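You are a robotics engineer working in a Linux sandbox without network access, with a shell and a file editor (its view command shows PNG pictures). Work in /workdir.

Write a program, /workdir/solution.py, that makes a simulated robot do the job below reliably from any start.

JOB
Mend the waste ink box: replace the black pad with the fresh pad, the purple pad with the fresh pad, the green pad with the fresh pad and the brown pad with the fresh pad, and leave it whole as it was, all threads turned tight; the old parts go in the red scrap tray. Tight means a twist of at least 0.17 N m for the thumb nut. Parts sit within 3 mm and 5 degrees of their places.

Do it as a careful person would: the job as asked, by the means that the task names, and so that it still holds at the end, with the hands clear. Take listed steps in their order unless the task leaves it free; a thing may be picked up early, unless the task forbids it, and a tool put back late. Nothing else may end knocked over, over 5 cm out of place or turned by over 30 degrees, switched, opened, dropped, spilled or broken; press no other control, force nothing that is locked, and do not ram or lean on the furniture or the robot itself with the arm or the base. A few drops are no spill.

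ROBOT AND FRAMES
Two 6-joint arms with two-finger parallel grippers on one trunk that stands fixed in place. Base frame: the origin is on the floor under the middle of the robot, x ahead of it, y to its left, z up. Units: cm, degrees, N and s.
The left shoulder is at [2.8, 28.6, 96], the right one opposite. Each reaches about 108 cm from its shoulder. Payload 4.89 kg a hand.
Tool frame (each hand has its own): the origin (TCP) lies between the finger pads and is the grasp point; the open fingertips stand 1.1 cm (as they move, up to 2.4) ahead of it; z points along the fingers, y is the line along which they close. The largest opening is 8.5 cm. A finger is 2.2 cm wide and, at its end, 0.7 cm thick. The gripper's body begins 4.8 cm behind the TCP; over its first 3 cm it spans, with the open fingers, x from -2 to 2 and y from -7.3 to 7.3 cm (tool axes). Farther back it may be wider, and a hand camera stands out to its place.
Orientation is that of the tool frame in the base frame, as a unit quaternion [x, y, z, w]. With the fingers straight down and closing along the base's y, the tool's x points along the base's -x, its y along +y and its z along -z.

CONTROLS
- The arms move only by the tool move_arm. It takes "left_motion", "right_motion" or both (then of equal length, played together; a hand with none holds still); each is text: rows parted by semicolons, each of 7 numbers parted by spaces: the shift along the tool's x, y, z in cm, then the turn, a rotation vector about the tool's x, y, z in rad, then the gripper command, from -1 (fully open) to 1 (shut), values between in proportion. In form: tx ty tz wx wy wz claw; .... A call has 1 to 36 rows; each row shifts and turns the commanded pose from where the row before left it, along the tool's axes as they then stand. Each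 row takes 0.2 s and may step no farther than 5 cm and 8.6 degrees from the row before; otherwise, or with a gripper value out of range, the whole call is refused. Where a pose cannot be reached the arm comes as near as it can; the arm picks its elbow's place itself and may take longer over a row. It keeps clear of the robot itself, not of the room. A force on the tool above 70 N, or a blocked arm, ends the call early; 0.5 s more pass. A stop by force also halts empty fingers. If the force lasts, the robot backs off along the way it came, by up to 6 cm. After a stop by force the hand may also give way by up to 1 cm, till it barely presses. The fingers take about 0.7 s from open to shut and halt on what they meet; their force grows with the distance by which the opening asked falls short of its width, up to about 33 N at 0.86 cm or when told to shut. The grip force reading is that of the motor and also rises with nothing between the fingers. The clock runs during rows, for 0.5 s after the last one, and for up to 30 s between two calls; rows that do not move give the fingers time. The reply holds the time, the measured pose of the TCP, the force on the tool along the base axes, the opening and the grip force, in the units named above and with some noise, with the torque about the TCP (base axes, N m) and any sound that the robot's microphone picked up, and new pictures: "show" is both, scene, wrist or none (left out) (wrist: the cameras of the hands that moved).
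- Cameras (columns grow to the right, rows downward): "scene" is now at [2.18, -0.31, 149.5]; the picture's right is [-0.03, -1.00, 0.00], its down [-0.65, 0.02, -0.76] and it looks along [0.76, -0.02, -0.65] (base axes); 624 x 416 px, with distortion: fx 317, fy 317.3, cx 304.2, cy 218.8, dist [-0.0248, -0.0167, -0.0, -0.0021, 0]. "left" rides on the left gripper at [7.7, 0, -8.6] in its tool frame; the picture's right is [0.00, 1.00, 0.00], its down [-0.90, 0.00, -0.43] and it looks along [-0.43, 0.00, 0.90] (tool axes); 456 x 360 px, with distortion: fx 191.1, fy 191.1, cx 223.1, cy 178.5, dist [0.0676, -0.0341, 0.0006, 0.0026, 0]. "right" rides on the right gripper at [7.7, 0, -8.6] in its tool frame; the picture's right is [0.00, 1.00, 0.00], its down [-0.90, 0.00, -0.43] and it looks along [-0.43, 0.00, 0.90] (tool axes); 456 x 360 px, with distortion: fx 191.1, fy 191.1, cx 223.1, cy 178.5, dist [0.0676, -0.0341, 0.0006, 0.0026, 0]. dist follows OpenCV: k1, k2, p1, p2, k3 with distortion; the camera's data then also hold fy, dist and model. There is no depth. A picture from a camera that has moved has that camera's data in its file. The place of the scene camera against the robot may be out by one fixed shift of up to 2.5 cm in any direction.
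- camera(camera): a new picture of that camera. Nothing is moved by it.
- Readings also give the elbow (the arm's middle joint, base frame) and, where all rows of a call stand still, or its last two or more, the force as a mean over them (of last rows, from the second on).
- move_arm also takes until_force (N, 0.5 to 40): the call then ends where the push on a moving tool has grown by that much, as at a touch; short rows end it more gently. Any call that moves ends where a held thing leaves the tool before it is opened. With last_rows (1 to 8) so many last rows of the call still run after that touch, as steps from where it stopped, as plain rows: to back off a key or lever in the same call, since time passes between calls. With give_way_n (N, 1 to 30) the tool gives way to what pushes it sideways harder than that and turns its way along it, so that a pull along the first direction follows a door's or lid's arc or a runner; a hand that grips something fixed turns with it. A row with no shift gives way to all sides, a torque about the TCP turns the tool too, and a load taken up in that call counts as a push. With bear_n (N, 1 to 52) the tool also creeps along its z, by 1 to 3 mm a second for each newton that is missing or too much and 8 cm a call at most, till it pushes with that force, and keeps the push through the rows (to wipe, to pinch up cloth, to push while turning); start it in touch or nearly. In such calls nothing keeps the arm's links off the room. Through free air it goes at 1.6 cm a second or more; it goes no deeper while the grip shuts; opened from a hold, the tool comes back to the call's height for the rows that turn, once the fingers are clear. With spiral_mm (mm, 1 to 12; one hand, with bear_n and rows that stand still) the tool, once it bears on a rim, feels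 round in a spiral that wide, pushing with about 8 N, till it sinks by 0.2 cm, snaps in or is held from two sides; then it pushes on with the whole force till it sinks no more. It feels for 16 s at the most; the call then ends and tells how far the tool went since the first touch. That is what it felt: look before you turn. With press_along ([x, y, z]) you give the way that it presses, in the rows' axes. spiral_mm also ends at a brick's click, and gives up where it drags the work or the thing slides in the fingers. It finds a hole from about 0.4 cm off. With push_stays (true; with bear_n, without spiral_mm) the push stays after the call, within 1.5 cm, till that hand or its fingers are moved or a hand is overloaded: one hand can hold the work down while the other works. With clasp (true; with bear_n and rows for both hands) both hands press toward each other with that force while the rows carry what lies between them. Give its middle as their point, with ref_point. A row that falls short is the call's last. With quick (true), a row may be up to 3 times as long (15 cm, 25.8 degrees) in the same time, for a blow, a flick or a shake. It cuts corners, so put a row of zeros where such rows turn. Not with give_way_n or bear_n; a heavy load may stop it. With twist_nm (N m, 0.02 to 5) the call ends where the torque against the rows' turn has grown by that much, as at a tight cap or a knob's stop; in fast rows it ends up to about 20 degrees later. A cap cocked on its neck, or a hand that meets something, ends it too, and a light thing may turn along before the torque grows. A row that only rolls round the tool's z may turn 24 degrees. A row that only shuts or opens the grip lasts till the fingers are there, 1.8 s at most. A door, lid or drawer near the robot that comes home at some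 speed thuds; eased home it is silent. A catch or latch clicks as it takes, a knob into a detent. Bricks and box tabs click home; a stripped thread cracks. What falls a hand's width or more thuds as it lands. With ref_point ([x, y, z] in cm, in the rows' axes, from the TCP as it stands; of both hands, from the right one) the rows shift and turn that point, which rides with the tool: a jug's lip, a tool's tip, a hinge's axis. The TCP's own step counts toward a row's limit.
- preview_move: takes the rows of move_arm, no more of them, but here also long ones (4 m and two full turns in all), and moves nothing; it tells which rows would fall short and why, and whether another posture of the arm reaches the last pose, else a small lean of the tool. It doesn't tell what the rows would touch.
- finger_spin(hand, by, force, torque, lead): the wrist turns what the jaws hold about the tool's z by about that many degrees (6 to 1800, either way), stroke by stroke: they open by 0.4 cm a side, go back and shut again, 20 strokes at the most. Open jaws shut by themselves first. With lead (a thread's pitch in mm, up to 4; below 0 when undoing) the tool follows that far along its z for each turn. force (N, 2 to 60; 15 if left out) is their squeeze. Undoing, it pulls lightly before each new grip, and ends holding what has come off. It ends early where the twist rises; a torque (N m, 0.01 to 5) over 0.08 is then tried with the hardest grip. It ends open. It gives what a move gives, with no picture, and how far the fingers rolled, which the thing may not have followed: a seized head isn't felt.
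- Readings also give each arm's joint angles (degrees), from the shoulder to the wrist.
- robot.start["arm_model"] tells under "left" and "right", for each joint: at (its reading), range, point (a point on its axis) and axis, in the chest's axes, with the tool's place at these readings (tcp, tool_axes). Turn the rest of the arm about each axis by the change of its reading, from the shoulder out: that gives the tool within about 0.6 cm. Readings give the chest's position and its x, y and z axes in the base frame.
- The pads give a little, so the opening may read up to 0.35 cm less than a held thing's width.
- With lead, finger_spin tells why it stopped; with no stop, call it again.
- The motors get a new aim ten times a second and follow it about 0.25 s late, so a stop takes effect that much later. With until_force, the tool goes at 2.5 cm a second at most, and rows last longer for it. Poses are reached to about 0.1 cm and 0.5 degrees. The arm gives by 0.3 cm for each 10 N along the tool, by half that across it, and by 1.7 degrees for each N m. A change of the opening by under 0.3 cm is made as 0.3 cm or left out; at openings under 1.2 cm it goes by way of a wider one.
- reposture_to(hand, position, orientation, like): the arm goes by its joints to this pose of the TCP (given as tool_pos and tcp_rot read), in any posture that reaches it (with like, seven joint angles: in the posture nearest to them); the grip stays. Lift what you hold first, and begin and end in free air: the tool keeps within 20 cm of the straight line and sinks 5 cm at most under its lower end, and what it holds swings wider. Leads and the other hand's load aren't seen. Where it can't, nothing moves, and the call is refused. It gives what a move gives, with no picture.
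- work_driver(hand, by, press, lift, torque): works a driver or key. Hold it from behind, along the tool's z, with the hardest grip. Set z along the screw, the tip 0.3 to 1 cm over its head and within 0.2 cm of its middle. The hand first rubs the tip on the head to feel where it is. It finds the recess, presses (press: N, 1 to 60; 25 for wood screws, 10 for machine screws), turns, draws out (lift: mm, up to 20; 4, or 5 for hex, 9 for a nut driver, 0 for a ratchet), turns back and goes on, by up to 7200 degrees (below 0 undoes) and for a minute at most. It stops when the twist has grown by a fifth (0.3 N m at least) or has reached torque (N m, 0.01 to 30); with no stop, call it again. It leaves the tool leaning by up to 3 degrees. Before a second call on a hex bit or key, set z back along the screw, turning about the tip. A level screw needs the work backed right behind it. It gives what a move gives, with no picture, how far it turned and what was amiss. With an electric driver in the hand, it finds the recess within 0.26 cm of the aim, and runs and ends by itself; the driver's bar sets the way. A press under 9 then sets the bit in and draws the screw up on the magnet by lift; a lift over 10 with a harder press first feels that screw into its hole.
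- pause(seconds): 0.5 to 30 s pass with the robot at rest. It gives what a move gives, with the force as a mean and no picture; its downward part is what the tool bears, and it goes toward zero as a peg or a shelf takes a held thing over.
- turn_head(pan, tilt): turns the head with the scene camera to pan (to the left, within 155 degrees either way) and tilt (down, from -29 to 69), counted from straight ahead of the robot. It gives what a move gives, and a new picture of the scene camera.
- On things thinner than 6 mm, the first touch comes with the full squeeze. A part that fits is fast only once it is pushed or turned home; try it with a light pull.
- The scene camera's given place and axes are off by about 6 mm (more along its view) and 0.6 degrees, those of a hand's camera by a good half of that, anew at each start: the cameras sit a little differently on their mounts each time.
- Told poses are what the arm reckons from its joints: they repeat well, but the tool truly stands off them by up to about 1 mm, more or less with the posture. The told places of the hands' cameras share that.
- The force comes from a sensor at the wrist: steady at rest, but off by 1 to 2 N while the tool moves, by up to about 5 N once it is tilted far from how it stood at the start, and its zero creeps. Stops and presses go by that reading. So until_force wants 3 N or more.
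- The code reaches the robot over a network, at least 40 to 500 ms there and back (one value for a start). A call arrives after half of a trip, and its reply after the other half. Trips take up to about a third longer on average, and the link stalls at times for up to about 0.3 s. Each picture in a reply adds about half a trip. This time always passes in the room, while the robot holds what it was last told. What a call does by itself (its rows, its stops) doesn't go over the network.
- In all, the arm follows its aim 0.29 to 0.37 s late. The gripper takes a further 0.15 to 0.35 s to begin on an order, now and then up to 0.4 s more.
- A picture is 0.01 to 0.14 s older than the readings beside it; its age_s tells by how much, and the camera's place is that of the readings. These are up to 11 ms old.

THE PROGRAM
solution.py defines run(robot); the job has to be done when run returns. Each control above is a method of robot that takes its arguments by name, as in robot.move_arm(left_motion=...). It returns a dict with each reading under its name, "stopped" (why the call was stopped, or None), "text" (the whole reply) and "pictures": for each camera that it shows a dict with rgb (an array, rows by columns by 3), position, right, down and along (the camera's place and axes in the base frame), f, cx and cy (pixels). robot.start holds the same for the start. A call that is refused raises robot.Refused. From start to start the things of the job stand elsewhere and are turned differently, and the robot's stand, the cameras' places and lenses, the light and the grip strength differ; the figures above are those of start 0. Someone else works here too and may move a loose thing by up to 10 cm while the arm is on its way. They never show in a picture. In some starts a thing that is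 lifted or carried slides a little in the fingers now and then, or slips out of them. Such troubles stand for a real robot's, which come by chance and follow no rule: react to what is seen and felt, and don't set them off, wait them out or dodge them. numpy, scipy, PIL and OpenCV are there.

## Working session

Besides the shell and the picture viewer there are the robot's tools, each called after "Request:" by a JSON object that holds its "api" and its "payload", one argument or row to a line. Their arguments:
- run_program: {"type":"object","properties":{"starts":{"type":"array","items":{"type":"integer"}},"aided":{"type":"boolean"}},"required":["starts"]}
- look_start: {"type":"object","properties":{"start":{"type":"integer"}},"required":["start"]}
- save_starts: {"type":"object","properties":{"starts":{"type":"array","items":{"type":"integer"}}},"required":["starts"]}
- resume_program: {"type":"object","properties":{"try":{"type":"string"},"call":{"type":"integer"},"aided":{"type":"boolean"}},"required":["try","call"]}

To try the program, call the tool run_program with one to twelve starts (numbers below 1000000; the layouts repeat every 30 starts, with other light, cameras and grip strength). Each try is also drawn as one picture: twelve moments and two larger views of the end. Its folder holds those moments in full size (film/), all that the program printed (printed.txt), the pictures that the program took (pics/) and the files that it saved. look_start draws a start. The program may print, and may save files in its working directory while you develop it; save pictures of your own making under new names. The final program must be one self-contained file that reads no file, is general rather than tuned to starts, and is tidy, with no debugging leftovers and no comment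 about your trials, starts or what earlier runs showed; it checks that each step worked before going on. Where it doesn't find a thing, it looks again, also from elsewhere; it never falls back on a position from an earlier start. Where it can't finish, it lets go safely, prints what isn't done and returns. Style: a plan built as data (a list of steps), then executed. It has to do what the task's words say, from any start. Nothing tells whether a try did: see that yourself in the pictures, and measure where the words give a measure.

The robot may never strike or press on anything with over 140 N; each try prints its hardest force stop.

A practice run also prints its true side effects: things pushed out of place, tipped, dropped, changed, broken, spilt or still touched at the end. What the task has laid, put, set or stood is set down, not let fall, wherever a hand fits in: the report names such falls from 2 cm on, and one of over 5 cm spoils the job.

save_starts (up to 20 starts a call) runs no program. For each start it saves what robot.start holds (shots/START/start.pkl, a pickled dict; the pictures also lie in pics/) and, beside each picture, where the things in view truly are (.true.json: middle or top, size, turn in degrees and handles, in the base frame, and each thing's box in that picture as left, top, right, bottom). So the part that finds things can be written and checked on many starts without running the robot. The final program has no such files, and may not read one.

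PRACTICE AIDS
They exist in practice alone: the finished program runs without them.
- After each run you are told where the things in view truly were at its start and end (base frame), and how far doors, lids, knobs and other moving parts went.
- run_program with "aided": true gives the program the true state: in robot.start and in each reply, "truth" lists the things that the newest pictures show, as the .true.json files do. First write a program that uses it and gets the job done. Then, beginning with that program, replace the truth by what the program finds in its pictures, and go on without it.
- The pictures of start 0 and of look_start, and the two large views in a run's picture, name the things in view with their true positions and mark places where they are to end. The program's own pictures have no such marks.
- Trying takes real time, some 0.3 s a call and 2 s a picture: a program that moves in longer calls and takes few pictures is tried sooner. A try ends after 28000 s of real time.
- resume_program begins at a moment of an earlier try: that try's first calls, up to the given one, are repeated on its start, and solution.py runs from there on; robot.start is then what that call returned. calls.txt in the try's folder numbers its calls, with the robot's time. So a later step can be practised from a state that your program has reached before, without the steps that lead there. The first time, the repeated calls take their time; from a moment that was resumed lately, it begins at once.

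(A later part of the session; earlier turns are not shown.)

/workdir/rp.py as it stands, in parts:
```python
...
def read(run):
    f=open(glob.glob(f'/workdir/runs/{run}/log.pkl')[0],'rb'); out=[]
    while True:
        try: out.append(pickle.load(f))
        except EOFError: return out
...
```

Request:
{"api": "run_program", "payload": {
  "starts": [57,58,59,60,61,62,63,64,65,66,67,68]
}}

```text
start 57: the program ran to its end; ended at 722 s after 320 calls; force stops 0; side effects: none; picture: runs/022_start57/film.png
truly, at the start (base frame, cm): fresh pad middle [77.4, 29.1, 76.5], turned -167.0 degrees; fresh pad middle [76.6, 13.9, 76.5], turned -65.0 degrees; fresh pad middle [90.1, 19.4, 76.5], turned -97.0 degrees; fresh pad middle [90.8, 13.8, 76.5], turned -69.0 degrees; box cover middle [86.7, 2.0, 78.2], turned -90.0 degrees; thumb nut middle [86.7, 2.0, 80.0], turned -90.0 degrees; red scrap tray top [83.2, -19.0, 75.0], turned -90.0 degrees; scrap tray middle [83.2, -19.0, 76.0], turned -90.0 degrees; grey job board middle [83.2, 2.0, 74.7], turned -90.0 degrees; waste ink box middle [86.7, 2.0, 77.6], turned -90.0 degrees; funnel middle [102.5, -21.5, 76.9], turned -70.0 degrees; waste ink box leaflet middle [101.5, 2.8, 87.2], turned -90.0 degrees
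truly, at the end (base frame, cm): box cover middle [86.7, 2.0, 78.2], turned -90.0 degrees; thumb nut middle [86.7, 2.0, 80.0], turned -154.0 degrees; black pad middle [77.1, -17.7, 76.9], turned 0.0 degrees; purple pad middle [80.4, -17.0, 76.9], turned 1.0 degrees; green pad middle [83.8, -17.7, 76.9], turned 180.0 degrees; brown pad middle [87.4, -17.6, 76.9], turned -180.0 degrees; red scrap tray top [83.2, -19.0, 75.0], turned -90.0 degrees
truly, parts that move: control panel turns from 0 (shut) to 72 (open) degrees: 57 at the start, 57 to 57 on the way, 57 at the end; output tray slides from 0 (shut) to 160 (open) mm: 160 at the start, 160 to 160 on the way, 160 at the end
The box is mended.

start 58: the program ran to its end; ended at 754 s after 320 calls; force stops 0; side effects: none; picture: runs/022_start58/film.png
truly, at the start (base frame, cm): fresh pad middle [85.4, 24.2, 76.5], turned 176.0 degrees; fresh pad middle [79.0, 10.7, 76.5], turned -76.0 degrees; fresh pad middle [77.6, 2.1, 76.5], turned 176.0 degrees; fresh pad middle [75.2, 21.6, 76.5], turned 92.0 degrees; box cover middle [86.7, 2.0, 78.2], turned -90.0 degrees; thumb nut middle [86.7, 2.0, 80.0], turned -90.0 degrees; red scrap tray top [83.2, -19.0, 75.0], turned -90.0 degrees; scrap tray middle [83.2, -19.0, 76.0], turned -90.0 degrees; grey job board middle [83.2, 2.0, 74.7], turned -90.0 degrees
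truly, at the end (base frame, cm): box cover middle [86.7, 2.0, 78.2], turned -91.0 degrees; thumb nut middle [86.7, 2.0, 80.0], turned -153.0 degrees; black pad middle [76.9, -17.7, 76.9], turned 0.0 degrees; purple pad middle [80.4, -17.0, 76.9], turned 0.0 degrees; green pad middle [86.8, -14.9, 76.9], turned -90.0 degrees; brown pad middle [86.9, -18.3, 76.9], turned -90.0 degrees; red scrap tray top [83.2, -19.0, 75.0], turned -90.0 degrees
truly, parts that move: control panel turns from 0 (shut) to 72 (open) degrees: 57 at the start, 57 to 57 on the way, 57 at the end; output tray slides from 0 (shut) to 160 (open) mm: 160 at the start, 160 to 160 on the way, 160 at the end
The box is mended.

start 59: the program ran to its end; ended at 835 s after 359 calls; force stops 0; side effects: none; picture: runs/022_start59/film.png
truly, at the start (base frame, cm): fresh pad middle [86.5, 23.7, 76.5], turned 24.0 degrees; fresh pad middle [79.9, 19.0, 76.5], turned 148.0 degrees; fresh pad middle [71.9, 12.2, 76.5], turned -167.0 degrees; fresh pad middle [74.3, 24.4, 76.5], turned -13.0 degrees; box cover middle [81.7, 2.0, 78.2], turned -90.0 degrees; thumb nut middle [81.7, 2.0, 80.0], turned -90.0 degrees; red scrap tray top [78.2, -19.0, 75.0], turned -90.0 degrees; scrap tray middle [78.2, -19.0, 76.0], turned -90.0 degrees; grey job board middle [78.2, 2.0, 74.7], turned -90.0 degrees; waste ink box middle [81.7, 2.0, 77.6], turned -90.0 degrees; funnel middle [97.5, -21.5, 76.9], turned -70.0 degrees; waste ink box leaflet middle [96.5, 2.8, 87.2], turned -90.0 degrees
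truly, at the end (base frame, cm): box cover middle [81.7, 1.9, 78.2], turned -91.0 degrees; thumb nut middle [81.7, 2.0, 80.0], turned 173.0 degrees; black pad middle [75.6, -14.9, 76.9], turned -90.0 degrees; purple pad middle [74.9, -18.3, 76.9], turned -90.0 degrees; green pad middle [80.3, -16.2, 76.9], turned -180.0 degrees; brown pad middle [74.9, -21.9, 76.9], turned -90.0 degrees; red scrap tray top [78.2, -19.0, 75.0], turned -90.0 degrees
truly, parts that move: control panel turns from 0 (shut) to 72 (open) degrees: 57 at the start, 57 to 57 on the way, 57 at the end; output tray slides from 0 (shut) to 160 (open) mm: 160 at the start, 160 to 160 on the way, 160 at the end
While trying to fit a fresh pad in place of the green one: the fresh pad slipped out of the fingers
While trying to screw the thumb nut on tight: the thumb nut slipped out of the fingers
The box is mended.

start 60: the program ran to its end; ended at 750 s after 328 calls; force stops 0; side effects: none; picture: runs/022_start60/film.png
truly, at the start (base frame, cm): fresh pad middle [84.0, 24.5, 76.5], turned -76.0 degrees; fresh pad middle [79.8, 9.5, 76.5], turned -15.0 degrees; fresh pad middle [81.5, 18.0, 76.5], turned 90.0 degrees; fresh pad middle [78.9, 1.5, 76.5], turned 2.0 degrees; box cover middle [86.7, -3.0, 78.2], turned -90.0 degrees; thumb nut middle [86.7, -3.0, 80.0], turned -90.0 degrees; red scrap tray top [83.2, -24.0, 75.0], turned -90.0 degrees; grey job board middle [83.2, -3.0, 74.7], turned -90.0 degrees; waste ink box middle [86.7, -3.0, 77.6], turned -90.0 degrees; scrap tray middle [83.2, -24.0, 76.0], turned -90.0 degrees; waste ink box leaflet middle [101.5, -2.2, 87.2], turned -90.0 degrees
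truly, at the end (base frame, cm): box cover middle [86.6, -3.1, 78.2], turned -90.0 degrees; thumb nut middle [86.6, -3.0, 80.0], turned -159.0 degrees; black pad middle [76.9, -22.8, 76.9], turned -180.0 degrees; purple pad middle [80.5, -22.9, 76.9], turned -180.0 degrees; green pad middle [84.0, -22.8, 76.9], turned -179.0 degrees; brown pad middle [87.5, -22.7, 76.9], turned -179.0 degrees; red scrap tray top [83.2, -24.0, 75.0], turned -90.0 degrees
truly, parts that move: control panel turns from 0 (shut) to 72 (open) degrees: 57 at the start, 57 to 57 on the way, 57 at the end; stop key slides from 0 (shut) to 1 (open) mm: -0 at the start, -0 to -0 on the way, -0 at the end; output tray slides from 0 (shut) to 160 (open) mm: 160 at the start, 160 to 160 on the way, 160 at the end; start key slides from 0 (shut) to 1 (open) mm: -0 at the start, -0 to -0 on the way, -0 at the end; feed key slides from 0 (shut) to 1 (open) mm: -0 at the start, -0 to -0 on the way, -0 at the end; ink key slides from 0 (shut) to 1 (open) mm: -0 at the start, -0 to -0 on the way, -0 at the end; menu key slides from 0 (shut) to 1 (open) mm: -0 at the start, -0 to -0 on the way, -0 at the end; back key slides from 0 (shut) to 1 (open) mm: -0 at the start, -0 to -0 on the way, -0 at the end
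While trying to put the cover on: the cover slipped out of the fingers
The box is mended.

start 61: the program ran to its end; ended at 836 s after 327 calls; force stops 0; side effects: none; picture: runs/022_start61/film.png
truly, at the start (base frame, cm): fresh pad middle [74.1, 8.6, 76.5], turned -159.0 degrees; fresh pad middle [76.9, -0.3, 76.5], turned 63.0 degrees; fresh pad middle [83.9, -0.6, 76.5], turned 67.0 degrees; fresh pad middle [70.4, -16.1, 76.5], turned 65.0 degrees; box cover middle [81.7, -13.0, 78.2], turned -90.0 degrees; thumb nut middle [81.7, -13.0, 80.0], turned -90.0 degrees; red scrap tray top [78.2, -34.0, 75.0], turned -90.0 degrees; scrap tray middle [78.2, -34.0, 76.0], turned -90.0 degrees; grey job board middle [78.2, -13.0, 74.7], turned -90.0 degrees; waste ink box middle [81.7, -13.0, 77.6], turned -90.0 degrees
truly, at the end (base frame, cm): fresh pad middle [81.7, -10.8, 76.9], turned 89.0 degrees; fresh pad middle [81.7, -15.2, 76.9], turned 89.0 degrees; fresh pad middle [81.6, -18.3, 76.9], turned 89.0 degrees; box cover middle [81.7, -13.1, 78.2], turned -90.0 degrees; thumb nut middle [81.7, -13.1, 80.0], turned 176.0 degrees; black pad middle [72.1, -32.9, 76.9], turned 180.0 degrees; purple pad middle [75.7, -32.8, 76.9], turned -180.0 degrees; green pad middle [79.2, -32.8, 76.9], turned -180.0 degrees; brown pad middle [82.8, -32.8, 76.9], turned -180.0 degrees; red scrap tray top [78.2, -34.0, 75.0], turned -90.0 degrees; scrap tray middle [78.2, -34.0, 76.0], turned -90.0 degrees
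truly, parts that move: start key slides from 0 (shut) to 1 (open) mm: -0 at the start, -0 to -0 on the way, -0 at the end; stop key slides from 0 (shut) to 1 (open) mm: -0 at the start, -0 to -0 on the way, -0 at the end; control panel turns from 0 (shut) to 72 (open) degrees: 57 at the start, 57 to 57 on the way, 57 at the end; output tray slides from 0 (shut) to 160 (open) mm: 160 at the start, 160 to 160 on the way, 160 at the end
While trying to fit a fresh pad in place of the black one: the fingers didn't shut on the fresh pad as they should
The box is mended.

start 62: the program ran to its end; ended at 788 s after 341 calls; force stops 0; side effects: none; picture: runs/022_start62/film.png
truly, at the start (base frame, cm): fresh pad middle [89.7, 29.3, 76.5], turned -23.0 degrees; fresh pad middle [77.6, 26.5, 76.5], turned 84.0 degrees; fresh pad middle [77.6, 4.7, 76.5], turned -168.0 degrees; fresh pad middle [90.8, 15.9, 76.5], turned 89.0 degrees; box cover middle [86.7, 2.0, 78.2], turned -90.0 degrees; thumb nut middle [86.7, 2.0, 80.0], turned -90.0 degrees; red scrap tray top [83.2, -19.0, 75.0], turned -90.0 degrees; scrap tray middle [83.2, -19.0, 76.0], turned -90.0 degrees; grey job board middle [83.2, 2.0, 74.7], turned -90.0 degrees
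truly, at the end (base frame, cm): box cover middle [86.7, 1.9, 78.2], turned -90.0 degrees; thumb nut middle [86.7, 2.0, 80.0], turned -158.0 degrees; black pad middle [77.1, -17.7, 76.9], turned 0.0 degrees; purple pad middle [80.5, -17.0, 76.9], turned 0.0 degrees; green pad middle [86.7, -14.9, 76.9], turned -90.0 degrees; brown pad middle [86.8, -18.4, 76.9], turned -89.0 degrees; red scrap tray top [83.2, -19.0, 75.0], turned -90.0 degrees
truly, parts that move: control panel turns from 0 (shut) to 72 (open) degrees: 57 at the start, 57 to 57 on the way, 57 at the end; start key slides from 0 (shut) to 1 (open) mm: -0 at the start, -0 to -0 on the way, -0 at the end; stop key slides from 0 (shut) to 1 (open) mm: -0 at the start, -0 to -0 on the way, -0 at the end; feed key slides from 0 (shut) to 1 (open) mm: -0 at the start, -0 to -0 on the way, -0 at the end; ink key slides from 0 (shut) to 1 (open) mm: -0 at the start, -0 to -0 on the way, -0 at the end; menu key slides from 0 (shut) to 1 (open) mm: -0 at the start, -0 to -0 on the way, -0 at the end; back key slides from 0 (shut) to 1 (open) mm: -0 at the start, -0 to -0 on the way, -0 at the end; output tray slides from 0 (shut) to 160 (open) mm: 160 at the start, 160 to 160 on the way, 160 at the end
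The box is mended.

start 63: the program ran to its end; ended at 731 s after 322 calls; force stops 0; side effects: none; picture: runs/022_start63/film.png
truly, at the start (base frame, cm): fresh pad middle [84.6, 19.3, 76.5], turned 13.0 degrees; fresh pad middle [80.3, 11.3, 76.5], turned -38.0 degrees; fresh pad middle [70.3, 18.3, 76.5], turned -68.0 degrees; fresh pad middle [74.2, -12.6, 76.5], turned 14.0 degrees; box cover middle [81.7, -8.0, 78.2], turned -90.0 degrees; thumb nut middle [81.7, -8.0, 80.0], turned -90.0 degrees; red scrap tray top [78.2, -29.0, 75.0], turned -90.0 degrees; scrap tray middle [78.2, -29.0, 76.0], turned -90.0 degrees; grey job board middle [78.2, -8.0, 74.7], turned -90.0 degrees; waste ink box middle [81.7, -8.0, 77.6], turned -90.0 degrees; waste ink box leaflet middle [96.5, -7.2, 87.2], turned -90.0 degrees
truly, at the end (base frame, cm): fresh pad middle [81.8, -13.3, 76.9], turned -90.0 degrees; fresh pad middle [81.8, -10.3, 76.9], turned 90.0 degrees; fresh pad middle [81.7, -5.8, 76.9], turned -90.0 degrees; fresh pad middle [81.7, -2.8, 76.9], turned 90.0 degrees; box cover middle [81.7, -8.1, 78.2], turned -89.0 degrees; thumb nut middle [81.7, -8.0, 80.0], turned 173.0 degrees; black pad middle [72.0, -27.7, 76.9], turned -180.0 degrees; purple pad middle [75.5, -27.8, 76.9], turned -180.0 degrees; green pad middle [79.1, -27.7, 76.9], turned -180.0 degrees; brown pad middle [84.7, -27.7, 76.9], turned -180.0 degrees; red scrap tray top [78.2, -29.0, 75.0], turned -90.0 degrees; scrap tray middle [78.2, -29.0, 76.0], turned -90.0 degrees
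truly, parts that move: control panel turns from 0 (shut) to 72 (open) degrees: 57 at the start, 57 to 57 on the way, 57 at the end; output tray slides from 0 (shut) to 160 (open) mm: 160 at the start, 160 to 160 on the way, 160 at the end
The box is mended.

start 64: the program ran to its end; ended at 681 s after 319 calls; force stops 0; side effects: none; picture: runs/022_start64/film.png
truly, at the start (base frame, cm): fresh pad middle [65.1, 13.5, 76.5], turned -127.0 degrees; fresh pad middle [65.7, -7.8, 76.5], turned -120.0 degrees; fresh pad middle [72.4, 9.6, 76.5], turned 17.0 degrees; fresh pad middle [77.6, 1.4, 76.5], turned 164.0 degrees; box cover middle [76.7, -13.0, 78.2], turned -90.0 degrees; thumb nut middle [76.7, -13.0, 80.0], turned -90.0 degrees; red scrap tray top [73.2, -34.0, 75.0], turned -90.0 degrees; scrap tray middle [73.2, -34.0, 76.0], turned -90.0 degrees; funnel middle [92.5, -36.5, 76.9], turned -70.0 degrees; waste ink box leaflet middle [91.5, -12.2, 87.2], turned -90.0 degrees; waste ink box middle [76.7, -13.0, 77.6], turned -90.0 degrees; grey job board middle [73.2, -13.0, 74.7], turned -90.0 degrees; black bottle cap middle [106.5, -36.5, 85.8], turned -100.0 degrees; cyan bottle cap middle [105.9, -42.7, 85.8], turned -92.0 degrees; waste ink beaker middle [92.0, -56.5, 77.8], turned -90.0 degrees; magenta bottle cap middle [106.5, -48.9, 85.8], turned -84.0 degrees
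truly, at the end (base frame, cm): fresh pad middle [76.7, -15.3, 76.9], turned -90.0 degrees; fresh pad middle [76.7, -10.9, 76.9], turned -90.0 degrees; box cover middle [76.7, -13.0, 78.2], turned -90.0 degrees; thumb nut middle [76.7, -13.1, 80.0], turned 173.0 degrees; black pad middle [67.1, -32.8, 76.9], turned -179.0 degrees; purple pad middle [74.1, -30.0, 76.9], turned 90.0 degrees; green pad middle [79.0, -32.7, 76.9], turned -180.0 degrees; brown pad middle [70.7, -37.8, 76.9], turned 90.0 degrees; red scrap tray top [73.2, -34.0, 75.0], turned -90.0 degrees; scrap tray middle [73.2, -34.0, 76.0], turned -90.0 degrees; spray bottle trigger middle [90.5, 53.6, 96.5], turned to -0.0 degrees (shut 0.0, open 20.0)
truly, parts that move: spray bottle trigger turns from 0 (shut) to 20 (open) degrees: -0 at the start, -0 to -0 on the way, -0 at the end; control panel turns from 0 (shut) to 72 (open) degrees: 57 at the start, 57 to 57 on the way, 57 at the end; output tray slides from 0 (shut) to 160 (open) mm: 160 at the start, 160 to 160 on the way, 160 at the end
The box is mended.

start 65: the program ran to its end; ended at 736 s after 315 calls; force stops 0; side effects: none; picture: runs/022_start65/film.png
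truly, at the start (base frame, cm): fresh pad middle [88.9, 14.5, 76.5], turned 140.0 degrees; fresh pad middle [73.6, 7.8, 76.5], turned 164.0 degrees; fresh pad middle [75.0, -3.7, 76.5], turned -119.0 degrees; fresh pad middle [82.6, 16.2, 76.5], turned -168.0 degrees; box cover middle [86.7, -3.0, 78.2], turned -90.0 degrees; thumb nut middle [86.7, -3.0, 80.0], turned -90.0 degrees; red scrap tray top [83.2, -24.0, 75.0], turned -90.0 degrees
truly, at the end (base frame, cm): fresh pad middle [86.6, -8.3, 76.9], turned 90.0 degrees; fresh pad middle [86.7, -0.8, 76.9], turned 90.0 degrees; fresh pad middle [86.7, 2.4, 76.9], turned -90.0 degrees; fresh pad middle [86.6, -5.2, 76.9], turned -90.0 degrees; box cover middle [86.7, -2.9, 78.2], turned -90.0 degrees; thumb nut middle [86.6, -3.0, 80.0], turned -162.0 degrees; black pad middle [77.2, -22.9, 76.9], turned -179.0 degrees; purple pad middle [80.7, -22.9, 76.9], turned -179.0 degrees; green pad middle [84.2, -22.8, 76.9], turned -179.0 degrees; brown pad middle [87.7, -22.8, 76.9], turned -179.0 degrees; red scrap tray top [83.2, -24.0, 75.0], turned -90.0 degrees
truly, parts that move: control panel turns from 0 (shut) to 72 (open) degrees: 57 at the start, 57 to 57 on the way, 57 at the end; output tray slides from 0 (shut) to 160 (open) mm: 160 at the start, 160 to 160 on the way, 160 at the end; stop key slides from 0 (shut) to 1 (open) mm: -0 at the start, -0 to -0 on the way, -0 at the end; menu key slides from 0 (shut) to 1 (open) mm: -0 at the start, -0 to -0 on the way, -0 at the end
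The box is mended.

start 66: the program ran to its end; ended at 788 s after 318 calls; force stops 0; side effects: none; picture: runs/022_start66/film.png
truly, at the start (base frame, cm): fresh pad middle [75.3, 8.5, 76.5], turned -121.0 degrees; fresh pad middle [74.2, -2.3, 76.5], turned -123.0 degrees; fresh pad middle [85.7, 9.7, 76.5], turned 15.0 degrees; fresh pad middle [85.0, 17.7, 76.5], turned -15.0 degrees; box cover middle [86.7, -3.0, 78.2], turned -90.0 degrees; thumb nut middle [86.7, -3.0, 80.0], turned -90.0 degrees; red scrap tray top [83.2, -24.0, 75.0], turned -90.0 degrees; scrap tray middle [83.2, -24.0, 76.0], turned -90.0 degrees; grey job board middle [83.2, -3.0, 74.7], turned -90.0 degrees; waste ink box middle [86.7, -3.0, 77.6], turned -90.0 degrees; funnel middle [102.5, -26.5, 76.9], turned -70.0 degrees; waste ink box leaflet middle [101.5, -2.2, 87.2], turned -90.0 degrees
truly, at the end (base frame, cm): fresh pad middle [86.6, 2.3, 76.9], turned -90.0 degrees; fresh pad middle [86.6, -0.8, 76.9], turned -90.0 degrees; fresh pad middle [86.7, -5.2, 76.9], turned 91.0 degrees; fresh pad middle [86.7, -8.2, 76.9], turned 91.0 degrees; box cover middle [86.6, -2.9, 78.2], turned -89.0 degrees; thumb nut middle [86.7, -3.0, 80.0], turned -157.0 degrees; black pad middle [77.1, -22.7, 76.9], turned 180.0 degrees; purple pad middle [80.7, -22.8, 76.9], turned 180.0 degrees; green pad middle [84.2, -22.8, 76.9], turned -180.0 degrees; brown pad middle [87.7, -22.8, 76.9], turned -180.0 degrees; red scrap tray top [83.2, -24.0, 75.0], turned -90.0 degrees
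truly, parts that move: control panel turns from 0 (shut) to 72 (open) degrees: 57 at the start, 57 to 57 on the way, 57 at the end; output tray slides from 0 (shut) to 160 (open) mm: 160 at the start, 160 to 160 on the way, 160 at the end; back key slides from 0 (shut) to 1 (open) mm: -0 at the start, -0 to -0 on the way, -0 at the end; start key slides from 0 (shut) to 1 (open) mm: -0 at the start, -0 to -0 on the way, -0 at the end; feed key slides from 0 (shut) to 1 (open) mm: -0 at the start, -0 to -0 on the way, -0 at the end; stop key slides from 0 (shut) to 1 (open) mm: -0 at the start, -0 to -0 on the way, -0 at the end; ink key slides from 0 (shut) to 1 (open) mm: -0 at the start, -0 to -0 on the way, -0 at the end; minus key slides from 0 (shut) to 1 (open) mm: -0 at the start, -0 to -0 on the way, -0 at the end
The box is mended.

start 67: the program ran to its end; ended at 856 s after 345 calls; force stops 0; side effects: none; picture: runs/022_start67/film.png
truly, at the start (base frame, cm): fresh pad middle [69.5, 0.8, 76.5], turned -154.0 degrees; fresh pad middle [81.1, 28.7, 76.5], turned -87.0 degrees; fresh pad middle [65.3, 13.6, 76.5], turned 74.0 degrees; fresh pad middle [66.3, 24.3, 76.5], turned -107.0 degrees; box cover middle [76.7, 2.0, 78.2], turned -90.0 degrees; thumb nut middle [76.7, 2.0, 80.0], turned -90.0 degrees; red scrap tray top [73.2, -19.0, 75.0], turned -90.0 degrees; scrap tray middle [73.2, -19.0, 76.0], turned -90.0 degrees; funnel middle [92.5, -21.5, 76.9], turned -70.0 degrees; grey job board middle [73.2, 2.0, 74.7], turned -90.0 degrees; waste ink box middle [76.7, 2.0, 77.6], turned -90.0 degrees; waste ink beaker middle [92.0, -41.5, 77.8], turned -90.0 degrees; spray bottle trigger middle [90.5, 68.6, 96.5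], turned to -0.0 degrees (shut 0.0, open 20.0); control panel middle [107.8, 35.5, 86.1], turned to 57.0 degrees (shut 0.0, open 72.0); waste ink box leaflet middle [91.5, 2.8, 87.2], turned -90.0 degrees; spray bottle middle [90.5, 65.0, 87.5], turned -90.0 degrees
truly, at the end (base frame, cm): box cover middle [76.6, 2.1, 78.2], turned -90.0 degrees; thumb nut middle [76.7, 2.0, 80.0], turned -155.0 degrees; black pad middle [70.4, -14.8, 76.9], turned -90.0 degrees; purple pad middle [70.5, -18.3, 76.9], turned -90.0 degrees; green pad middle [75.5, -17.5, 76.9], turned 0.0 degrees; brown pad middle [69.8, -23.1, 76.9], turned -90.0 degrees; red scrap tray top [73.2, -19.0, 75.0], turned -90.0 degrees; scrap tray middle [73.2, -19.0, 76.0], turned -90.0 degrees
truly, parts that move: spray bottle trigger turns from 0 (shut) to 20 (open) degrees: -0 at the start, -0 to -0 on the way, -0 at the end; control panel turns from 0 (shut) to 72 (open) degrees: 57 at the start, 57 to 57 on the way, 57 at the end; output tray slides from 0 (shut) to 160 (open) mm: 160 at the start, 160 to 160 on the way, 160 at the end; start key slides from 0 (shut) to 1 (open) mm: -0 at the start, -0 to -0 on the way, -0 at the end; stop key slides from 0 (shut) to 1 (open) mm: -0 at the start, -0 to -0 on the way, -0 at the end; feed key slides from 0 (shut) to 1 (open) mm: -0 at the start, -0 to -0 on the way, -0 at the end; ink key slides from 0 (shut) to 1 (open) mm: -0 at the start, -0 to -0 on the way, -0 at the end; menu key slides from 0 (shut) to 1 (open) mm: -0 at the start, -0 to -0 on the way, -0 at the end
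While trying to fit a fresh pad in place of the black one: the fresh pad slipped out of the fingers
The box is mended.

start 68: the program ran to its end; ended at 738 s after 320 calls; force stops 0; side effects: none; picture: runs/022_start68/film.png
truly, at the start (base frame, cm): fresh pad middle [83.0, 24.6, 76.5], turned -138.0 degrees; fresh pad middle [82.1, 11.2, 76.5], turned 67.0 degrees; fresh pad middle [74.7, 21.6, 76.5], turned 47.0 degrees; fresh pad middle [82.6, 16.8, 76.5], turned -81.0 degrees; box cover middle [81.7, -3.0, 78.2], turned -90.0 degrees; thumb nut middle [81.7, -3.0, 80.0], turned -90.0 degrees; red scrap tray top [78.2, -24.0, 75.0], turned -90.0 degrees; scrap tray middle [78.2, -24.0, 76.0], turned -90.0 degrees
truly, at the end (base frame, cm): fresh pad middle [81.7, -5.3, 76.9], turned 90.0 degrees; fresh pad middle [81.8, -0.8, 76.9], turned 90.0 degrees; fresh pad middle [81.8, 2.3, 76.9], turned 89.0 degrees; fresh pad middle [81.7, -8.4, 76.9], turned -90.0 degrees; box cover middle [81.8, -3.1, 78.2], turned -90.0 degrees; thumb nut middle [81.7, -3.1, 80.0], turned -158.0 degrees; black pad middle [72.0, -24.4, 76.9], turned -88.0 degrees; purple pad middle [80.5, -22.7, 76.9], turned 180.0 degrees; green pad middle [84.5, -22.7, 76.9], turned -180.0 degrees; brown pad middle [76.9, -22.7, 76.9], turned -180.0 degrees; red scrap tray top [78.2, -24.0, 75.0], turned -90.0 degrees; scrap tray middle [78.2, -24.0, 76.0], turned -90.0 degrees
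truly, parts that move: stop key slides from 0 (shut) to 1 (open) mm: -0 at the start, -0 to -0 on the way, -0 at the end; control panel turns from 0 (shut) to 72 (open) degrees: 57 at the start, 57 to 57 on the way, 57 at the end; scan key slides from 0 (shut) to 1 (open) mm: -0 at the start, -0 to -0 on the way, -0 at the end; output tray slides from 0 (shut) to 160 (open) mm: 160 at the start, 160 to 160 on the way, 160 at the end
The box is mended.
```

```bash
cd /workdir && cp solution.py baseline_022.py && cp -r src src_022 && ls runs/022_start59 && cat runs/022_start59/printed.txt runs/022_start60/printed.txt
```

```text
calls.txt
film
film.png
pics
printed.txt
solution.py
While trying to fit a fresh pad in place of the green one: the fresh pad slipped out of the fingers
While trying to screw the thumb nut on tight: the thumb nut slipped out of the fingers
The box is mended.
While trying to put the cover on: the cover slipped out of the fingers
The box is mended.
```

View /workdir/runs/022_start59/film.png

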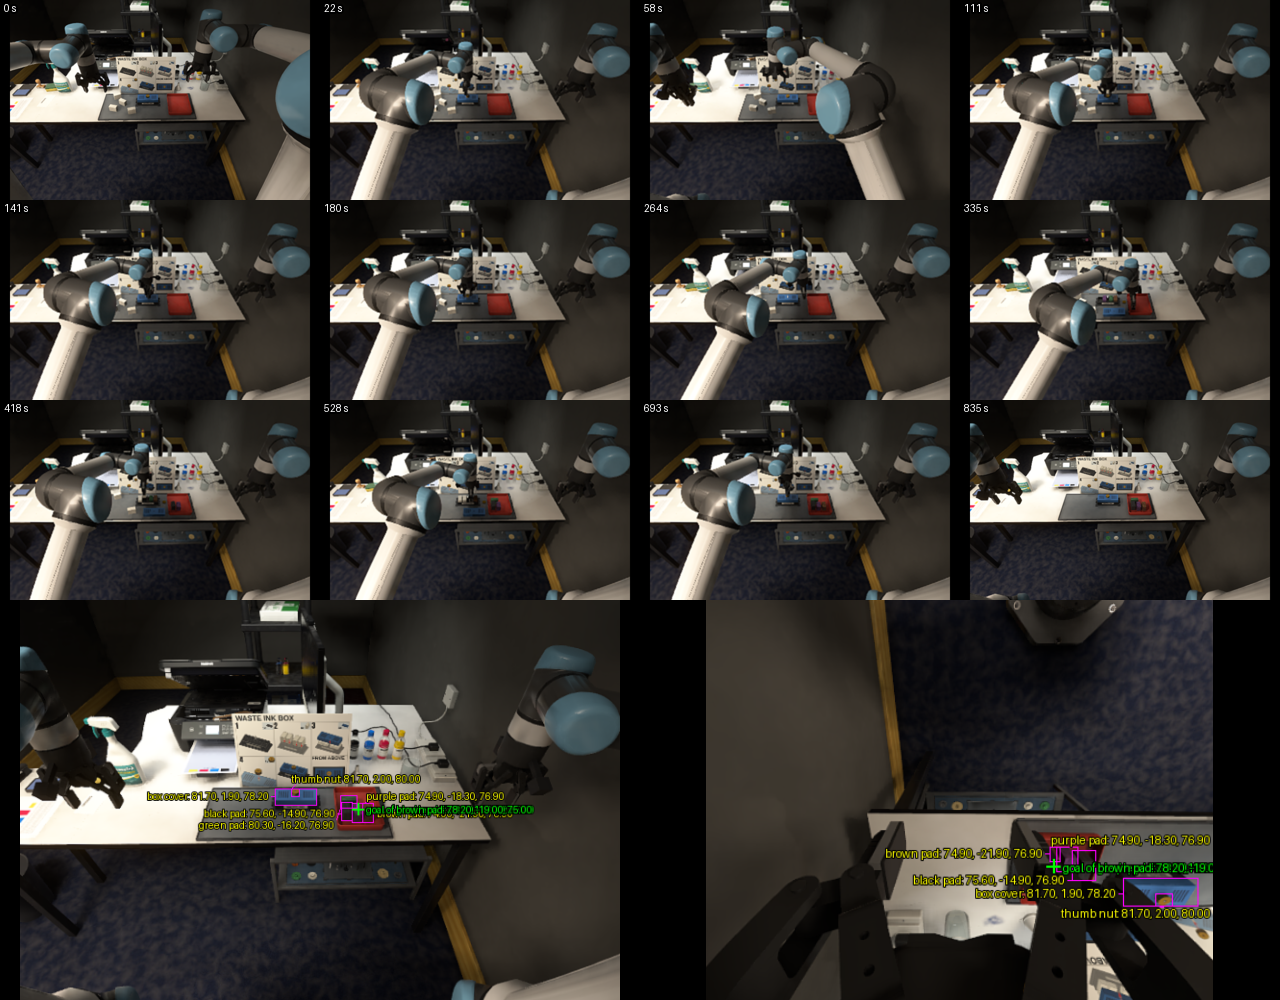

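```bash
cd /workdir && cat tmp/ed.py; echo ------; cat rp.py; echo ------; cat st.py; echo ------; cat tr.py; echo ------; cat stress.py; echo ------; cat spy.py; echo -----; cat nat.py
```

```text
def sub(f,a,b):
    p='/workdir/src/'+f+'.py'; s=open(p).read()
    assert s.count(a)==1,(f,s.count(a),a)
    open(p,'w').write(s.replace(a,b))
------
# offline replay of a logged run, with the source that the run used (or the present one)
import sys,pickle,glob,types,numpy as np,cv2
def read(run):
    f=open(glob.glob(f'/workdir/runs/{run}/log.pkl')[0],'rb'); out=[]
    while True:
        try: out.append(pickle.load(f))
        except EOFError: return out
def source(run=None):
    src=open(f'/workdir/runs/{run}/solution.py').read().split('import pickle, time, traceback')[0] if run else open('/workdir/clean.py').read()
    m=types.ModuleType('sol'); sys.modules['sol']=m; m.print=lambda *a,**k:None; exec(compile(src,'sol','exec'),m.__dict__); return m
class End(BaseException): pass
class Replay:
    class Refused(Exception): pass
    def __init__(s,log): s.log=log; s.n=0; s.start=log[0][2]; s.truth=[]
    def __getattr__(s,name):
        def call(**kw):
            s.n+=1
            if s.n>=len(s.log): raise End('end of log')
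            nm,k,r=s.log[s.n]
            if nm!=name or set(k)!=set(kw): raise End(f'diverged at {s.n}: {nm} {list(k)} / {name} {list(kw)}')
            if r.get('pictures'): s.truth=r.get('truth',[])
            s.last=r
            return r
        return call
def brief(log,a,b):
    from scipy.spatial.transform import Rotation as R
    for i in range(a,min(b+1,len(log))):
        nm,k,r=log[i]; h='left' if 'left_motion' in k else 'right'
        if nm!='move_arm': print(i,nm); continue
        rows=k[h+'_motion'].split(';'); e=(R.from_quat(r[h+'_tcp_rot'])*R.from_quat([0,1,0,0]).inv()).as_euler('ZYX',degrees=True)
        ex=[f'{a}={v}' for a,v in r.items() if not a.startswith(('left_','right_','chest','head')) and 'joints allow' not in a and a not in('t','text','pictures','stopped','truth')]
        print(i,'%.0f'%r['t'],h[0],len(rows),{a:v for a,v in k.items() if 'motion' not in a} or '',r[h+'_tool_pos'],'%.1f %.1f %.1f'%tuple(e),'F',r[h+'_wrist_force'],'Tz',r[h+'_torque'][2],'w %.2f/%.2f'%(r[h+'_width'],(1-float(rows[-1].split()[6]))*4.25),'gf',r[h+'_grasp_force'],(r['stopped'] or '')[:150],*ex)
def draw(m,v,items=(),s=2,crop=None,gamma=0.7):
    im=cv2.resize((255*(v.rgb[:,:,::-1]/255)**gamma).astype(np.uint8),None,fx=s,fy=s,interpolation=cv2.INTER_CUBIC)
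    for shape,pose,blocks in items:
        p,a,f,seen=v.facing_edges(shape,pose,blocks)
        for q in v.pixels(p[seen]): cv2.circle(im,tuple(np.round((q+.5)*s*16-8).astype(int)),14,(0,255,0),-1,cv2.LINE_AA,4)
    if crop: im=im[crop[1]*s:crop[3]*s,crop[0]*s:crop[2]*s]
    return im
def sheet(ims,cols,out='/workdir/tmp/a.png'):
    ims=list(ims)
    while len(ims)%cols: ims.append(ims[0]*0)
    cv2.imwrite(out,np.vstack([np.hstack(ims[i:i+cols]) for i in range(0,len(ims),cols)]))
def pics(log,ns,s=1.5,cols=3):
    ims=[]
    for n in ns:
        p=list(log[n][2]['pictures'].values())[0]
        im=cv2.resize((255*(np.asarray(p['rgb'])[:,:,::-1]/255)**.7).astype(np.uint8),(int(456*s),int(360*s)),interpolation=cv2.INTER_CUBIC); cv2.putText(im,str(n),(3,16),0,.6,(0,255,255),1); ims.append(im)
    sheet(ims,cols)
def trace(run,own=True,lo=0,hi=9999,show=(),quiet=False):
    log=read(run); m=source(run if own else None); rb=Replay(log); ims=[]; rec=[]
    review=m.Job.review; judge=m.judge; depth=[0]; notes=[]
    def j(view,kind,colour,pose,doubt,blocks=()):
        r=judge(view,kind,colour,pose,doubt,blocks)
        if sys._getframe(1).f_code.co_name=='review': notes.append((colour,r[0],r[1]))
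        return r
    m.judge=j
    def err(view,colour,pose):
        name={'white':'fresh pad','blue':'box cover','yellow':'thumb nut','red':'scrap tray'}.get(colour,colour+' pad')
        p=m.place_of(view.mount.frame@pose); c=[np.array(t['centre']) for t in rb.truth if t['name']==name]
        return min((p-x for x in c),key=np.linalg.norm) if c else np.full(3,np.nan)
    def rv(self,view,target=None):
        notes.clear(); was=[t for t in self.bench.things() if t.lost]
        r=review(self,view,target)
        for c,me,p in notes: rec.append((rb.n,c,me,err(view,c,p),target is not None and target.colour==c and m.gap(target.pose,p)<1))
        if lo<=rb.n<=hi and not quiet:
            print(rb.n,'moved' if r else '',' '.join('%s%s %.2f/%.2f'%('*' if target and target.colour==c and m.gap(target.pose,p)<1 else '',c[:3],me,np.linalg.norm(err(view,c,p))) for c,me,p in notes),
              *['LOST '+t.colour for t in self.bench.things() if t.lost],*['FOUND %s %.2f'%(t.colour,np.linalg.norm(err(view,t.colour,t.pose))) for t in was if not t.lost])
        if rb.n in show: ims.append(draw(m,view,[(t.kind.fine,t.pose,self.bench.blocks(t)) for t in self.bench.things() if t.pose is not None and not t.held]))
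        if rb.n>hi: raise End('')
        return r
    m.Job.review=rv
    try: m.run(rb)
    except End as e: print(e)
    if ims: sheet(ims,2)
    return rec
------
# replays a run up to a call and returns (module, job, replay)
import rp,sys,numpy as np
def upto(run,n,own=True,hook=None):
    log=rp.read(run)[:n+1]; m=rp.source(run if own else None); rb=rp.Replay(log); job=[]
    init=m.Job.__init__
    def ini(s,r): init(s,r); job.append(s)
    m.Job.__init__=ini
    if hook: hook(m,rb,job)
    try: m.run(rb)
    except rp.End as e: pass
    return m,job[0],rb
def state(m,j):
    for t in j.bench.things():
        print(' ',t.colour,'lost' if t.lost else '','held' if t.held else '',None if t.pose is None else (np.round(m.place_of(t.pose),2).tolist(),np.round(m.Rotation.from_matrix(t.pose[:3,:3]).as_euler('ZYX',degrees=True),1).tolist()))
------
# trace of a run: beliefs against the truth. usage: tr.py RUN lo hi
import rp,sys,pickle,numpy as np
from st import *
NAMES={'white':'fresh pad','blue':'box cover','yellow':'thumb nut','red':'scrap tray'}
def trace(run,lo=0,hi=9999,own=True):
    out=[]; ds=[]
    def hook(m,rb,job):
        def true(t,P):
            c=[x for x in rb.last.get('truth',[]) if x['name']==NAMES.get(t.colour,t.colour+' pad')]
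            if not c: return None
            return min(c,key=lambda x:np.linalg.norm(np.array(x['centre'])-P[:3,3]))
        def say(*a):
            if lo<=rb.n<=hi: out.append('%d '%rb.n+' '.join(map(str,a)))
        send=m.Arm.send; last=[None]
        def snd(arm,steps,**how):
            load,hold=arm.load,arm.hold
            try: return send(arm,steps,**how)
            finally:
                if load and rb.n<len(rb.log):
                    P=arm.frame@arm.tool@hold; x=true(load,P); r=rb.last
                    if x:
                        d=np.array(x['centre'])-P[:3,3]
                        if last[0] is None or last[0][0] is not load: last[0]=(load,np.zeros(3),0)
                        tl=round(float(np.degrees(np.arccos(np.abs(P[2,:3]).max().clip(0,1)))))
                        if np.linalg.norm(d-last[0][1])>0.35 or abs(x['tilt']-tl-last[0][2])>4:
                            say('load',load.colour,'off',np.round(d,1).tolist(),'tilt',x['tilt'],'/',tl,'w',arm.reading('width'),'gf',arm.reading('grasp_force'),'z %.1f'%(arm.tool@hold)[2,3]); last[0]=(load,d,x['tilt']-tl)
                    if r['stopped'] and 'until_force' not in how and 'bear_n' not in how: say('STOP',r['stopped'][:110])
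                    if 'bear_n' in how: say('spiral',(r['stopped'] or '')[:120])
        m.Arm.send=snd
        rev=m.review
        def rv(bench,view,target=None):
            was={t:(t.lost,t.pose) for t in bench.things()}
            r=rev(bench,view,target); s=[]
            for t,(l,p) in was.items():
                if t.lost!=l or (p is not None and (m.gap(p,t.pose)>0.6 or m.angle_between(p,t.pose)>8)) or (t is target and r):
                    P=view.mount.frame@t.pose; x=true(t,P)
                    s.append('%s%s %s %s err %s'%('*'*(t is target),t.colour,'LOST' if t.lost else 'found' if l else 'moved',np.round(m.place_of(t.pose),1).tolist(),x and '%.1f t%s'%(np.linalg.norm(np.array(x['centre'])-P[:3,3]),x['tilt'])))
                elif t is target:
                    P=view.mount.frame@t.pose; x=true(t,P)
                    if x and np.linalg.norm(np.array(x['centre'])-P[:3,3])>0.4: s.append('*%s UNSEEN err %s t%s'%(t.colour,np.round(np.array(x['centre'])-P[:3,3],1).tolist(),x['tilt']))
            if s: say('; '.join(s))
            return r
        m.review=rv
        if hasattr(m,'regauge'):
            rg=m.regauge
            def g(bench,view,arm):
                h=arm.hold; r=rg(bench,view,arm)
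                if r: say('regauged',np.round(m.place_of(arm.tool@arm.hold)-m.place_of(arm.tool@h),1).tolist(),'%.0f deg'%m.angle_between(h,arm.hold))
                return r
            m.regauge=g
        pk=m.Job.pick
        def pick(s,move):
            T=move.thing.pose@m.inverse(move.hold); E=move.place@m.inverse(move.hold)
            say('PICK',move.arm.side[0],move.thing.colour,np.round(m.place_of(move.thing.pose),1).tolist(),'up%d'%np.abs(move.thing.pose[2,:3]).argmax(),'w',move.width,'tilt %.0f->%.0f'%tuple(np.degrees(np.arccos(-np.array([T[2,2],E[2,2]]).clip(-1,1)))),'to',np.round(m.place_of(move.place),1).tolist())
            return pk(s,move)
        m.Job.pick=pick
        lw=m.Job.lower
        def lower(s,arm,end,slow=0.0,beyond=0.0):
            r=lw(s,arm,end,slow,beyond)
            if r>0.3 and (arm.load or not beyond): say('left %.2f'%r,arm.load and arm.load.colour,np.round(m.place_of(end),1).tolist())
            return r
        m.Job.lower=lower
        m.print=lambda *a,**k:say(*a)
    upto(run,hi,own,hook)
    return out
def job(a):
    a=a.split(':'); return a[0]+'\n'+'\n'.join(trace(a[0],*map(int,a[1:])))
if __name__=='__main__':
    from multiprocessing import Pool
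    for s in Pool(2).imap(job,sys.argv[1:]): print(s,flush=True)
------
# practice only: lets loads fall on the way, and turns the nut over, to try the recovery
import zlib
CHANCE, FLIP = {'blue': 0.6, 'yellow': 0.5}, 0.4
_init, _take, _send, _off = Job.__init__, Arm.take, Arm.send, Job.take_nut_off
S = {}
def init(self, robot):
    _init(self, robot)
    S['rng'] = np.random.default_rng(zlib.crc32(np.array(robot.start['pictures']['scene']['position']).tobytes()))
    S['flip'], S['fuse'], S['calm'] = S['rng'].random() < FLIP, None, False
def take(self, thing, hold):
    _take(self, thing, hold)
    S['fuse'] = int(S['rng'].integers(3, 24)) if not S['calm'] and S['rng'].random() < CHANCE.get(thing.colour, 0.1) else None
def send(self, steps, **how):
    if self.load and S['fuse'] is not None and not how and len(steps) > 1:
        if S['fuse'] < len(steps):
            k, S['fuse'] = max(S['fuse'], 1), None
            _send(self, steps[:k])
            claw = 1 - 2 * min(self.reading('width') + 0.9, 8.5) / WIDEST
            print('[drop %s %s @%d]' % (self.load.colour, np.round(place_of(self.tool @ self.hold)).astype(int).tolist(), self.robot.n), end=' ')
            self.robot.move_arm(**{f'{self.side}_motion': ';'.join(['0 0 0 0 0 0 %.4f' % claw] * 3)})
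            return _send(self, np.zeros((1, 6)))
        S['fuse'] -= len(steps)
    return _send(self, steps, **how)
def off(self):
    _off(self)
    if S['flip']:
        S['flip'], S['calm'] = False, True
        nut = self.bench.nut
        try:
            for rests in (SIDEWAYS, [OVERTURNED]):
                self.bring([nut], lambda it: self.bench.stopover(it, rests, it.pose))
            self.bring([nut], self.bench.aside)
            print('[flipped @%d]' % self.robot.n, end=' ')
            nut.pose = nut.pose @ OVERTURNED
        finally:
            S['calm'] = False
Job.__init__, Arm.take, Arm.send = init, take, send
Job.take_nut_off = off
PLAN[4] = PLAN[4]._replace(action=off)
------
import pickle, time, traceback
class Spy:
    def __init__(s, robot):
        s.robot, s.start, s.Refused, s.n = robot, robot.start, robot.Refused, 0
        s.f = open('log.pkl', 'wb'); pickle.dump(('start', {}, robot.start), s.f); s.t = 0
    def __getattr__(s, name):
        def call(**kw):
            r = getattr(s.robot, name)(**kw); s.n += 1; s.t = r.get('t', s.t)
            pickle.dump((name, kw, r), s.f); s.f.flush()
            return r
        return call
_run, _carry = run, Job.carry_out
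def _carry_out(self, step):
    ok = _carry(self, step)
    if not ok or 'scrap' not in step.aim: print('%s@%d/%.0f' % (step.aim.split()[0] if ok else 'FAILED ' + step.aim, self.robot.n, self.robot.t), end=' ')
    return ok
Job.carry_out = _carry_out
def run(robot):
    try: _run(Spy(robot))
    except Exception: print(traceback.format_exc()[-1200:])
-----
# natural troubles straight from the logs: things moved by the other person, and slides in the fingers
import rp,sys,glob,numpy as np
from scipy.spatial.transform import Rotation as R
def go(run):
    log=rp.read(run); prev=None; out=[]; first=None
    for i,(nm,k,r) in enumerate(log):
        if nm!='move_arm' or 'truth' not in r: continue
        h='left' if 'left_motion' in k else 'right'; P=np.array(r[h+'_tool_pos']); M=R.from_quat(r[h+'_tcp_rot']).as_matrix()
        T=[t for t in r['truth'] if t['name'].endswith((' pad','cover','nut','scrap tray')) and t['name']!='red scrap tray' and 'yaw' in t]
        held=r[h+'_grasp_force']>2; cur={}
        if prev is not None and not held and not prev[1]:
            for nme in {t['name'] for t in T}:
                a=[np.array(t['centre']) for t in prev[0] if t['name']==nme]; b=[np.array(t['centre']) for t in T if t['name']==nme]
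                gone=[x for x in a if min(np.linalg.norm(x-y) for y in b)>1.0]; new=[y for y in b if a and min(np.linalg.norm(x-y) for x in a)>1.0]
                if len(gone)==1 and len(new)==1 and len(a)==len(b) and abs(gone[0][2]-new[0][2])<0.3 and not r.get('pictures'): out.append('%d MOVED %s %.1f (tcp %.1f->%.1f)'%(i,nme,np.linalg.norm(gone[0]-new[0]),np.linalg.norm(prev[2]-gone[0]),np.linalg.norm(P-gone[0])))
        if held and T:
            t=min(T,key=lambda t:np.linalg.norm(np.array(t['centre'])-P)); d=(np.array(t['centre'])-P)@M
            if np.linalg.norm(d)<9 and abs(M[2,2])>0.9:
                if first is None or first[0]!=t['name']: first=[t['name'],d,t['tilt']]
                elif r.get('pictures') and (np.linalg.norm(d-first[1])>0.4 or abs(t['tilt']-first[2])>6): out.append('%d SLID %s %s tilt %d->%d'%(i,t['name'],np.round(d-first[1],1).tolist(),first[2],t['tilt']))
        else: first=None
        if 'left the' in (r.get('stopped') or '') or 'held thing' in (r.get('stopped') or ''): out.append('%d DROP'%i)
        prev=(T,held,P)
    return out
for run in sys.argv[1:]:
    for d in sorted(glob.glob('runs/%s*'%run)):
        try: e=go(d[5:])
        except Exception as x: e=[repr(x)]
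        if e: print(d[5:],'; '.join(e))
```

```bash
cd /workdir && for s in runs/020_* runs/021_*; do echo "$s: $(grep -c 'cover slipped' $s/printed.txt) cover, $(grep -c 'nut slipped' $s/printed.txt) nut, $(grep -c 'pad slipped' $s/printed.txt) pad; $(tail -1 $s/printed.txt | cut -c1-60)"; done; ls runs/021_start46; ls tmp | head -80
```

```text
runs/020_start22: 1 cover, 0 nut, 2 pad; FAILED screw the thumb nut on tight@423/1070 Not done: screw
runs/020_start25: 0 cover, 0 nut, 4 pad; fit@285/826 put@301/880 screw@393/1073 see@395/1077 take@396
runs/020_start29: 0 cover, 0 nut, 2 pad; fit@219/519 fit@246/590 put@261/622 screw@351/790 see@353/79
runs/020_start42: 0 cover, 1 nut, 1 pad; screw@402/947 see@404/951 take@405/957 The box is mended.
runs/020_start43: 0 cover, 0 nut, 1 pad; fit@170/404 fit@196/459 fit@237/548 put@252/580 screw@338/76
runs/020_start44: 0 cover, 2 nut, 3 pad; screw@353/867 see@355/874 take@356/878 The box is mended.
runs/020_start45: 0 cover, 0 nut, 2 pad; fit@233/548 put@247/577 screw@330/749 see@332/752 take@333/7
runs/020_start46: 0 cover, 1 nut, 2 pad; FAILED screw the thumb nut on tight@412/915 Not done: screw 
runs/020_start47: 0 cover, 1 nut, 0 pad; screw@422/982 see@424/986 take@425/990 The box is mended.
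runs/020_start48: 0 cover, 0 nut, 3 pad; fit@204/480 fit@230/532 fit@256/584 put@270/613 screw@360/77
runs/021_start22: 0 cover, 2 nut, 4 pad; screw@434/1134 see@436/1139 take@437/1143 The box is mended.
runs/021_start46: 0 cover, 2 nut, 0 pad; FAILED screw the thumb nut on tight@475/1150 Not done: screw
runs/021_start49: 1 cover, 1 nut, 1 pad; FAILED put the cover on@318/1004 Not done: put the cover on;
runs/021_start50: 1 cover, 1 nut, 0 pad; take@118/325 tell@120/329 fit@146/384 fit@173/444 fit@200/51
runs/021_start51: 0 cover, 0 nut, 0 pad; find@5/8 measure@18/32 measure@27/52 find@31/88 take@90/214 
runs/021_start52: 0 cover, 4 nut, 0 pad; screw@424/924 see@426/928 take@427/933 The box is mended.
runs/021_start53: 1 cover, 1 nut, 1 pad; FAILED fit a fresh pad in place of the brown one@234/642 Not
runs/021_start54: 0 cover, 3 nut, 0 pad; FAILED screw the thumb nut on tight@373/1009 Not done: screw
runs/021_start55: 1 cover, 0 nut, 0 pad; FAILED put the cover on@230/583 Not done: put the cover on; 
runs/021_start56: 2 cover, 2 nut, 2 pad; screw@494/1197 see@496/1201 take@497/1204 The box is mended.
calls.txt
film
film.png
log.pkl
pics
printed.txt
solution.py
a.png
a.py
b.png
cand.pkl
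ds_010_start0.pkl
ds_010_start16.pkl
ds_010_start2.pkl
ds_010_start7.pkl
ds_013_start10.pkl
ds_013_start11.pkl
ds_013_start12.pkl
ds_013_start13.pkl
ds_013_start14.pkl
ds_013_start15.pkl
ds_013_start17.pkl
ds_013_start2.pkl
ds_013_start4.pkl
ds_013_start5.pkl
ds_013_start6.pkl
ds_013_start9.pkl
ds_014_start10.pkl
ds_014_start13.pkl
ds_014_start14.pkl
ds_014_start15.pkl
ds_014_start17.pkl
ds_014_start18.pkl
ds_014_start19.pkl
ds_014_start2.pkl
ds_014_start20.pkl
ds_014_start4.pkl
ds_014_start6.pkl
ds_014_start9.pkl
ds_015_start19.pkl
ds_015_start21.pkl
ds_015_start22.pkl
ds_015_start23.pkl
ds_015_start24.pkl
ds_015_start25.pkl
ds_015_start26.pkl
ds_015_start27.pkl
ds_015_start28.pkl
ds_015_start29.pkl
ds_019_start30.pkl
ds_019_start31.pkl
ds_019_start32.pkl
ds_019_start33.pkl
ds_019_start34.pkl
ds_019_start35.pkl
ds_019_start36.pkl
ds_019_start37.pkl
ds_019_start38.pkl
ds_019_start39.pkl
ds_019_start40.pkl
ds_019_start41.pkl
e1.py
e2.py
e3.py
e4.py
e41.py
e42.py
e43.py
e44.py
e45.py
e5.py
e6.py
e7.py
ed.py
ev.pkl
ev10.pkl
ev10.txt
ev11.pkl
ev9.pkl
f1.py
f2.py
m0.png
m1.png
m1.txt
m2.png
m2.txt
m3.png
```

```bash
cd /workdir && export OMP_NUM_THREADS=1 OPENBLAS_NUM_THREADS=1 && cat runs/021_start55/printed.txt | cut -c1-900 && python3 - <<'E'
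import rp,numpy as np,cv2
log=rp.read('021_start55')
ns=[i for i,l in enumerate(log) if i and l[2].get('pictures')]
print(ns)
print([t for t in log[ns[-1]][2]['truth'] if 'cover' in t['name']])
E
```

```text
find@5/8 measure@18/34 measure@27/55 find@33/103 take@92/232 [drop blue [-5, 1, 8] @100] While trying to take the cover off: the cover slipped out of the fingers
take@104/259 tell@106/264 fit@133/321 fit@160/378 fit@189/444 fit@218/509 While trying to put the cover on: no hand can move the cover
While trying to put the cover on: no hand can move the cover
While trying to put the cover on: no hand can move the cover
While trying to put the cover on: no hand can move the cover
While trying to put the cover on: no hand can move the cover
While trying to put the cover on: no hand can move the cover
FAILED put the cover on@230/583 Not done: put the cover on; screw the thumb nut on tight; see that the old pads lie in the tray.
[3, 5, 7, 9, 11, 13, 21, 23, 25, 27, 29, 31, 33, 87, 92, 94, 97, 104, 106, 108, 114, 119, 121, 127, 133, 135, 141, 146, 149, 155, 160, 163, 169, 174, 177, 183, 189, 192, 198, 203, 206, 212, 218, 220, 222, 224, 226, 228, 230]
[{'name': 'box cover', 'centre': [75.1, -1.9, 75.6], 'size': [14.0, 5.8, 2.1], 'yaw': -92.0, 'tilt': 180, 'foot_top_z': [74.6, 76.7]}]
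```

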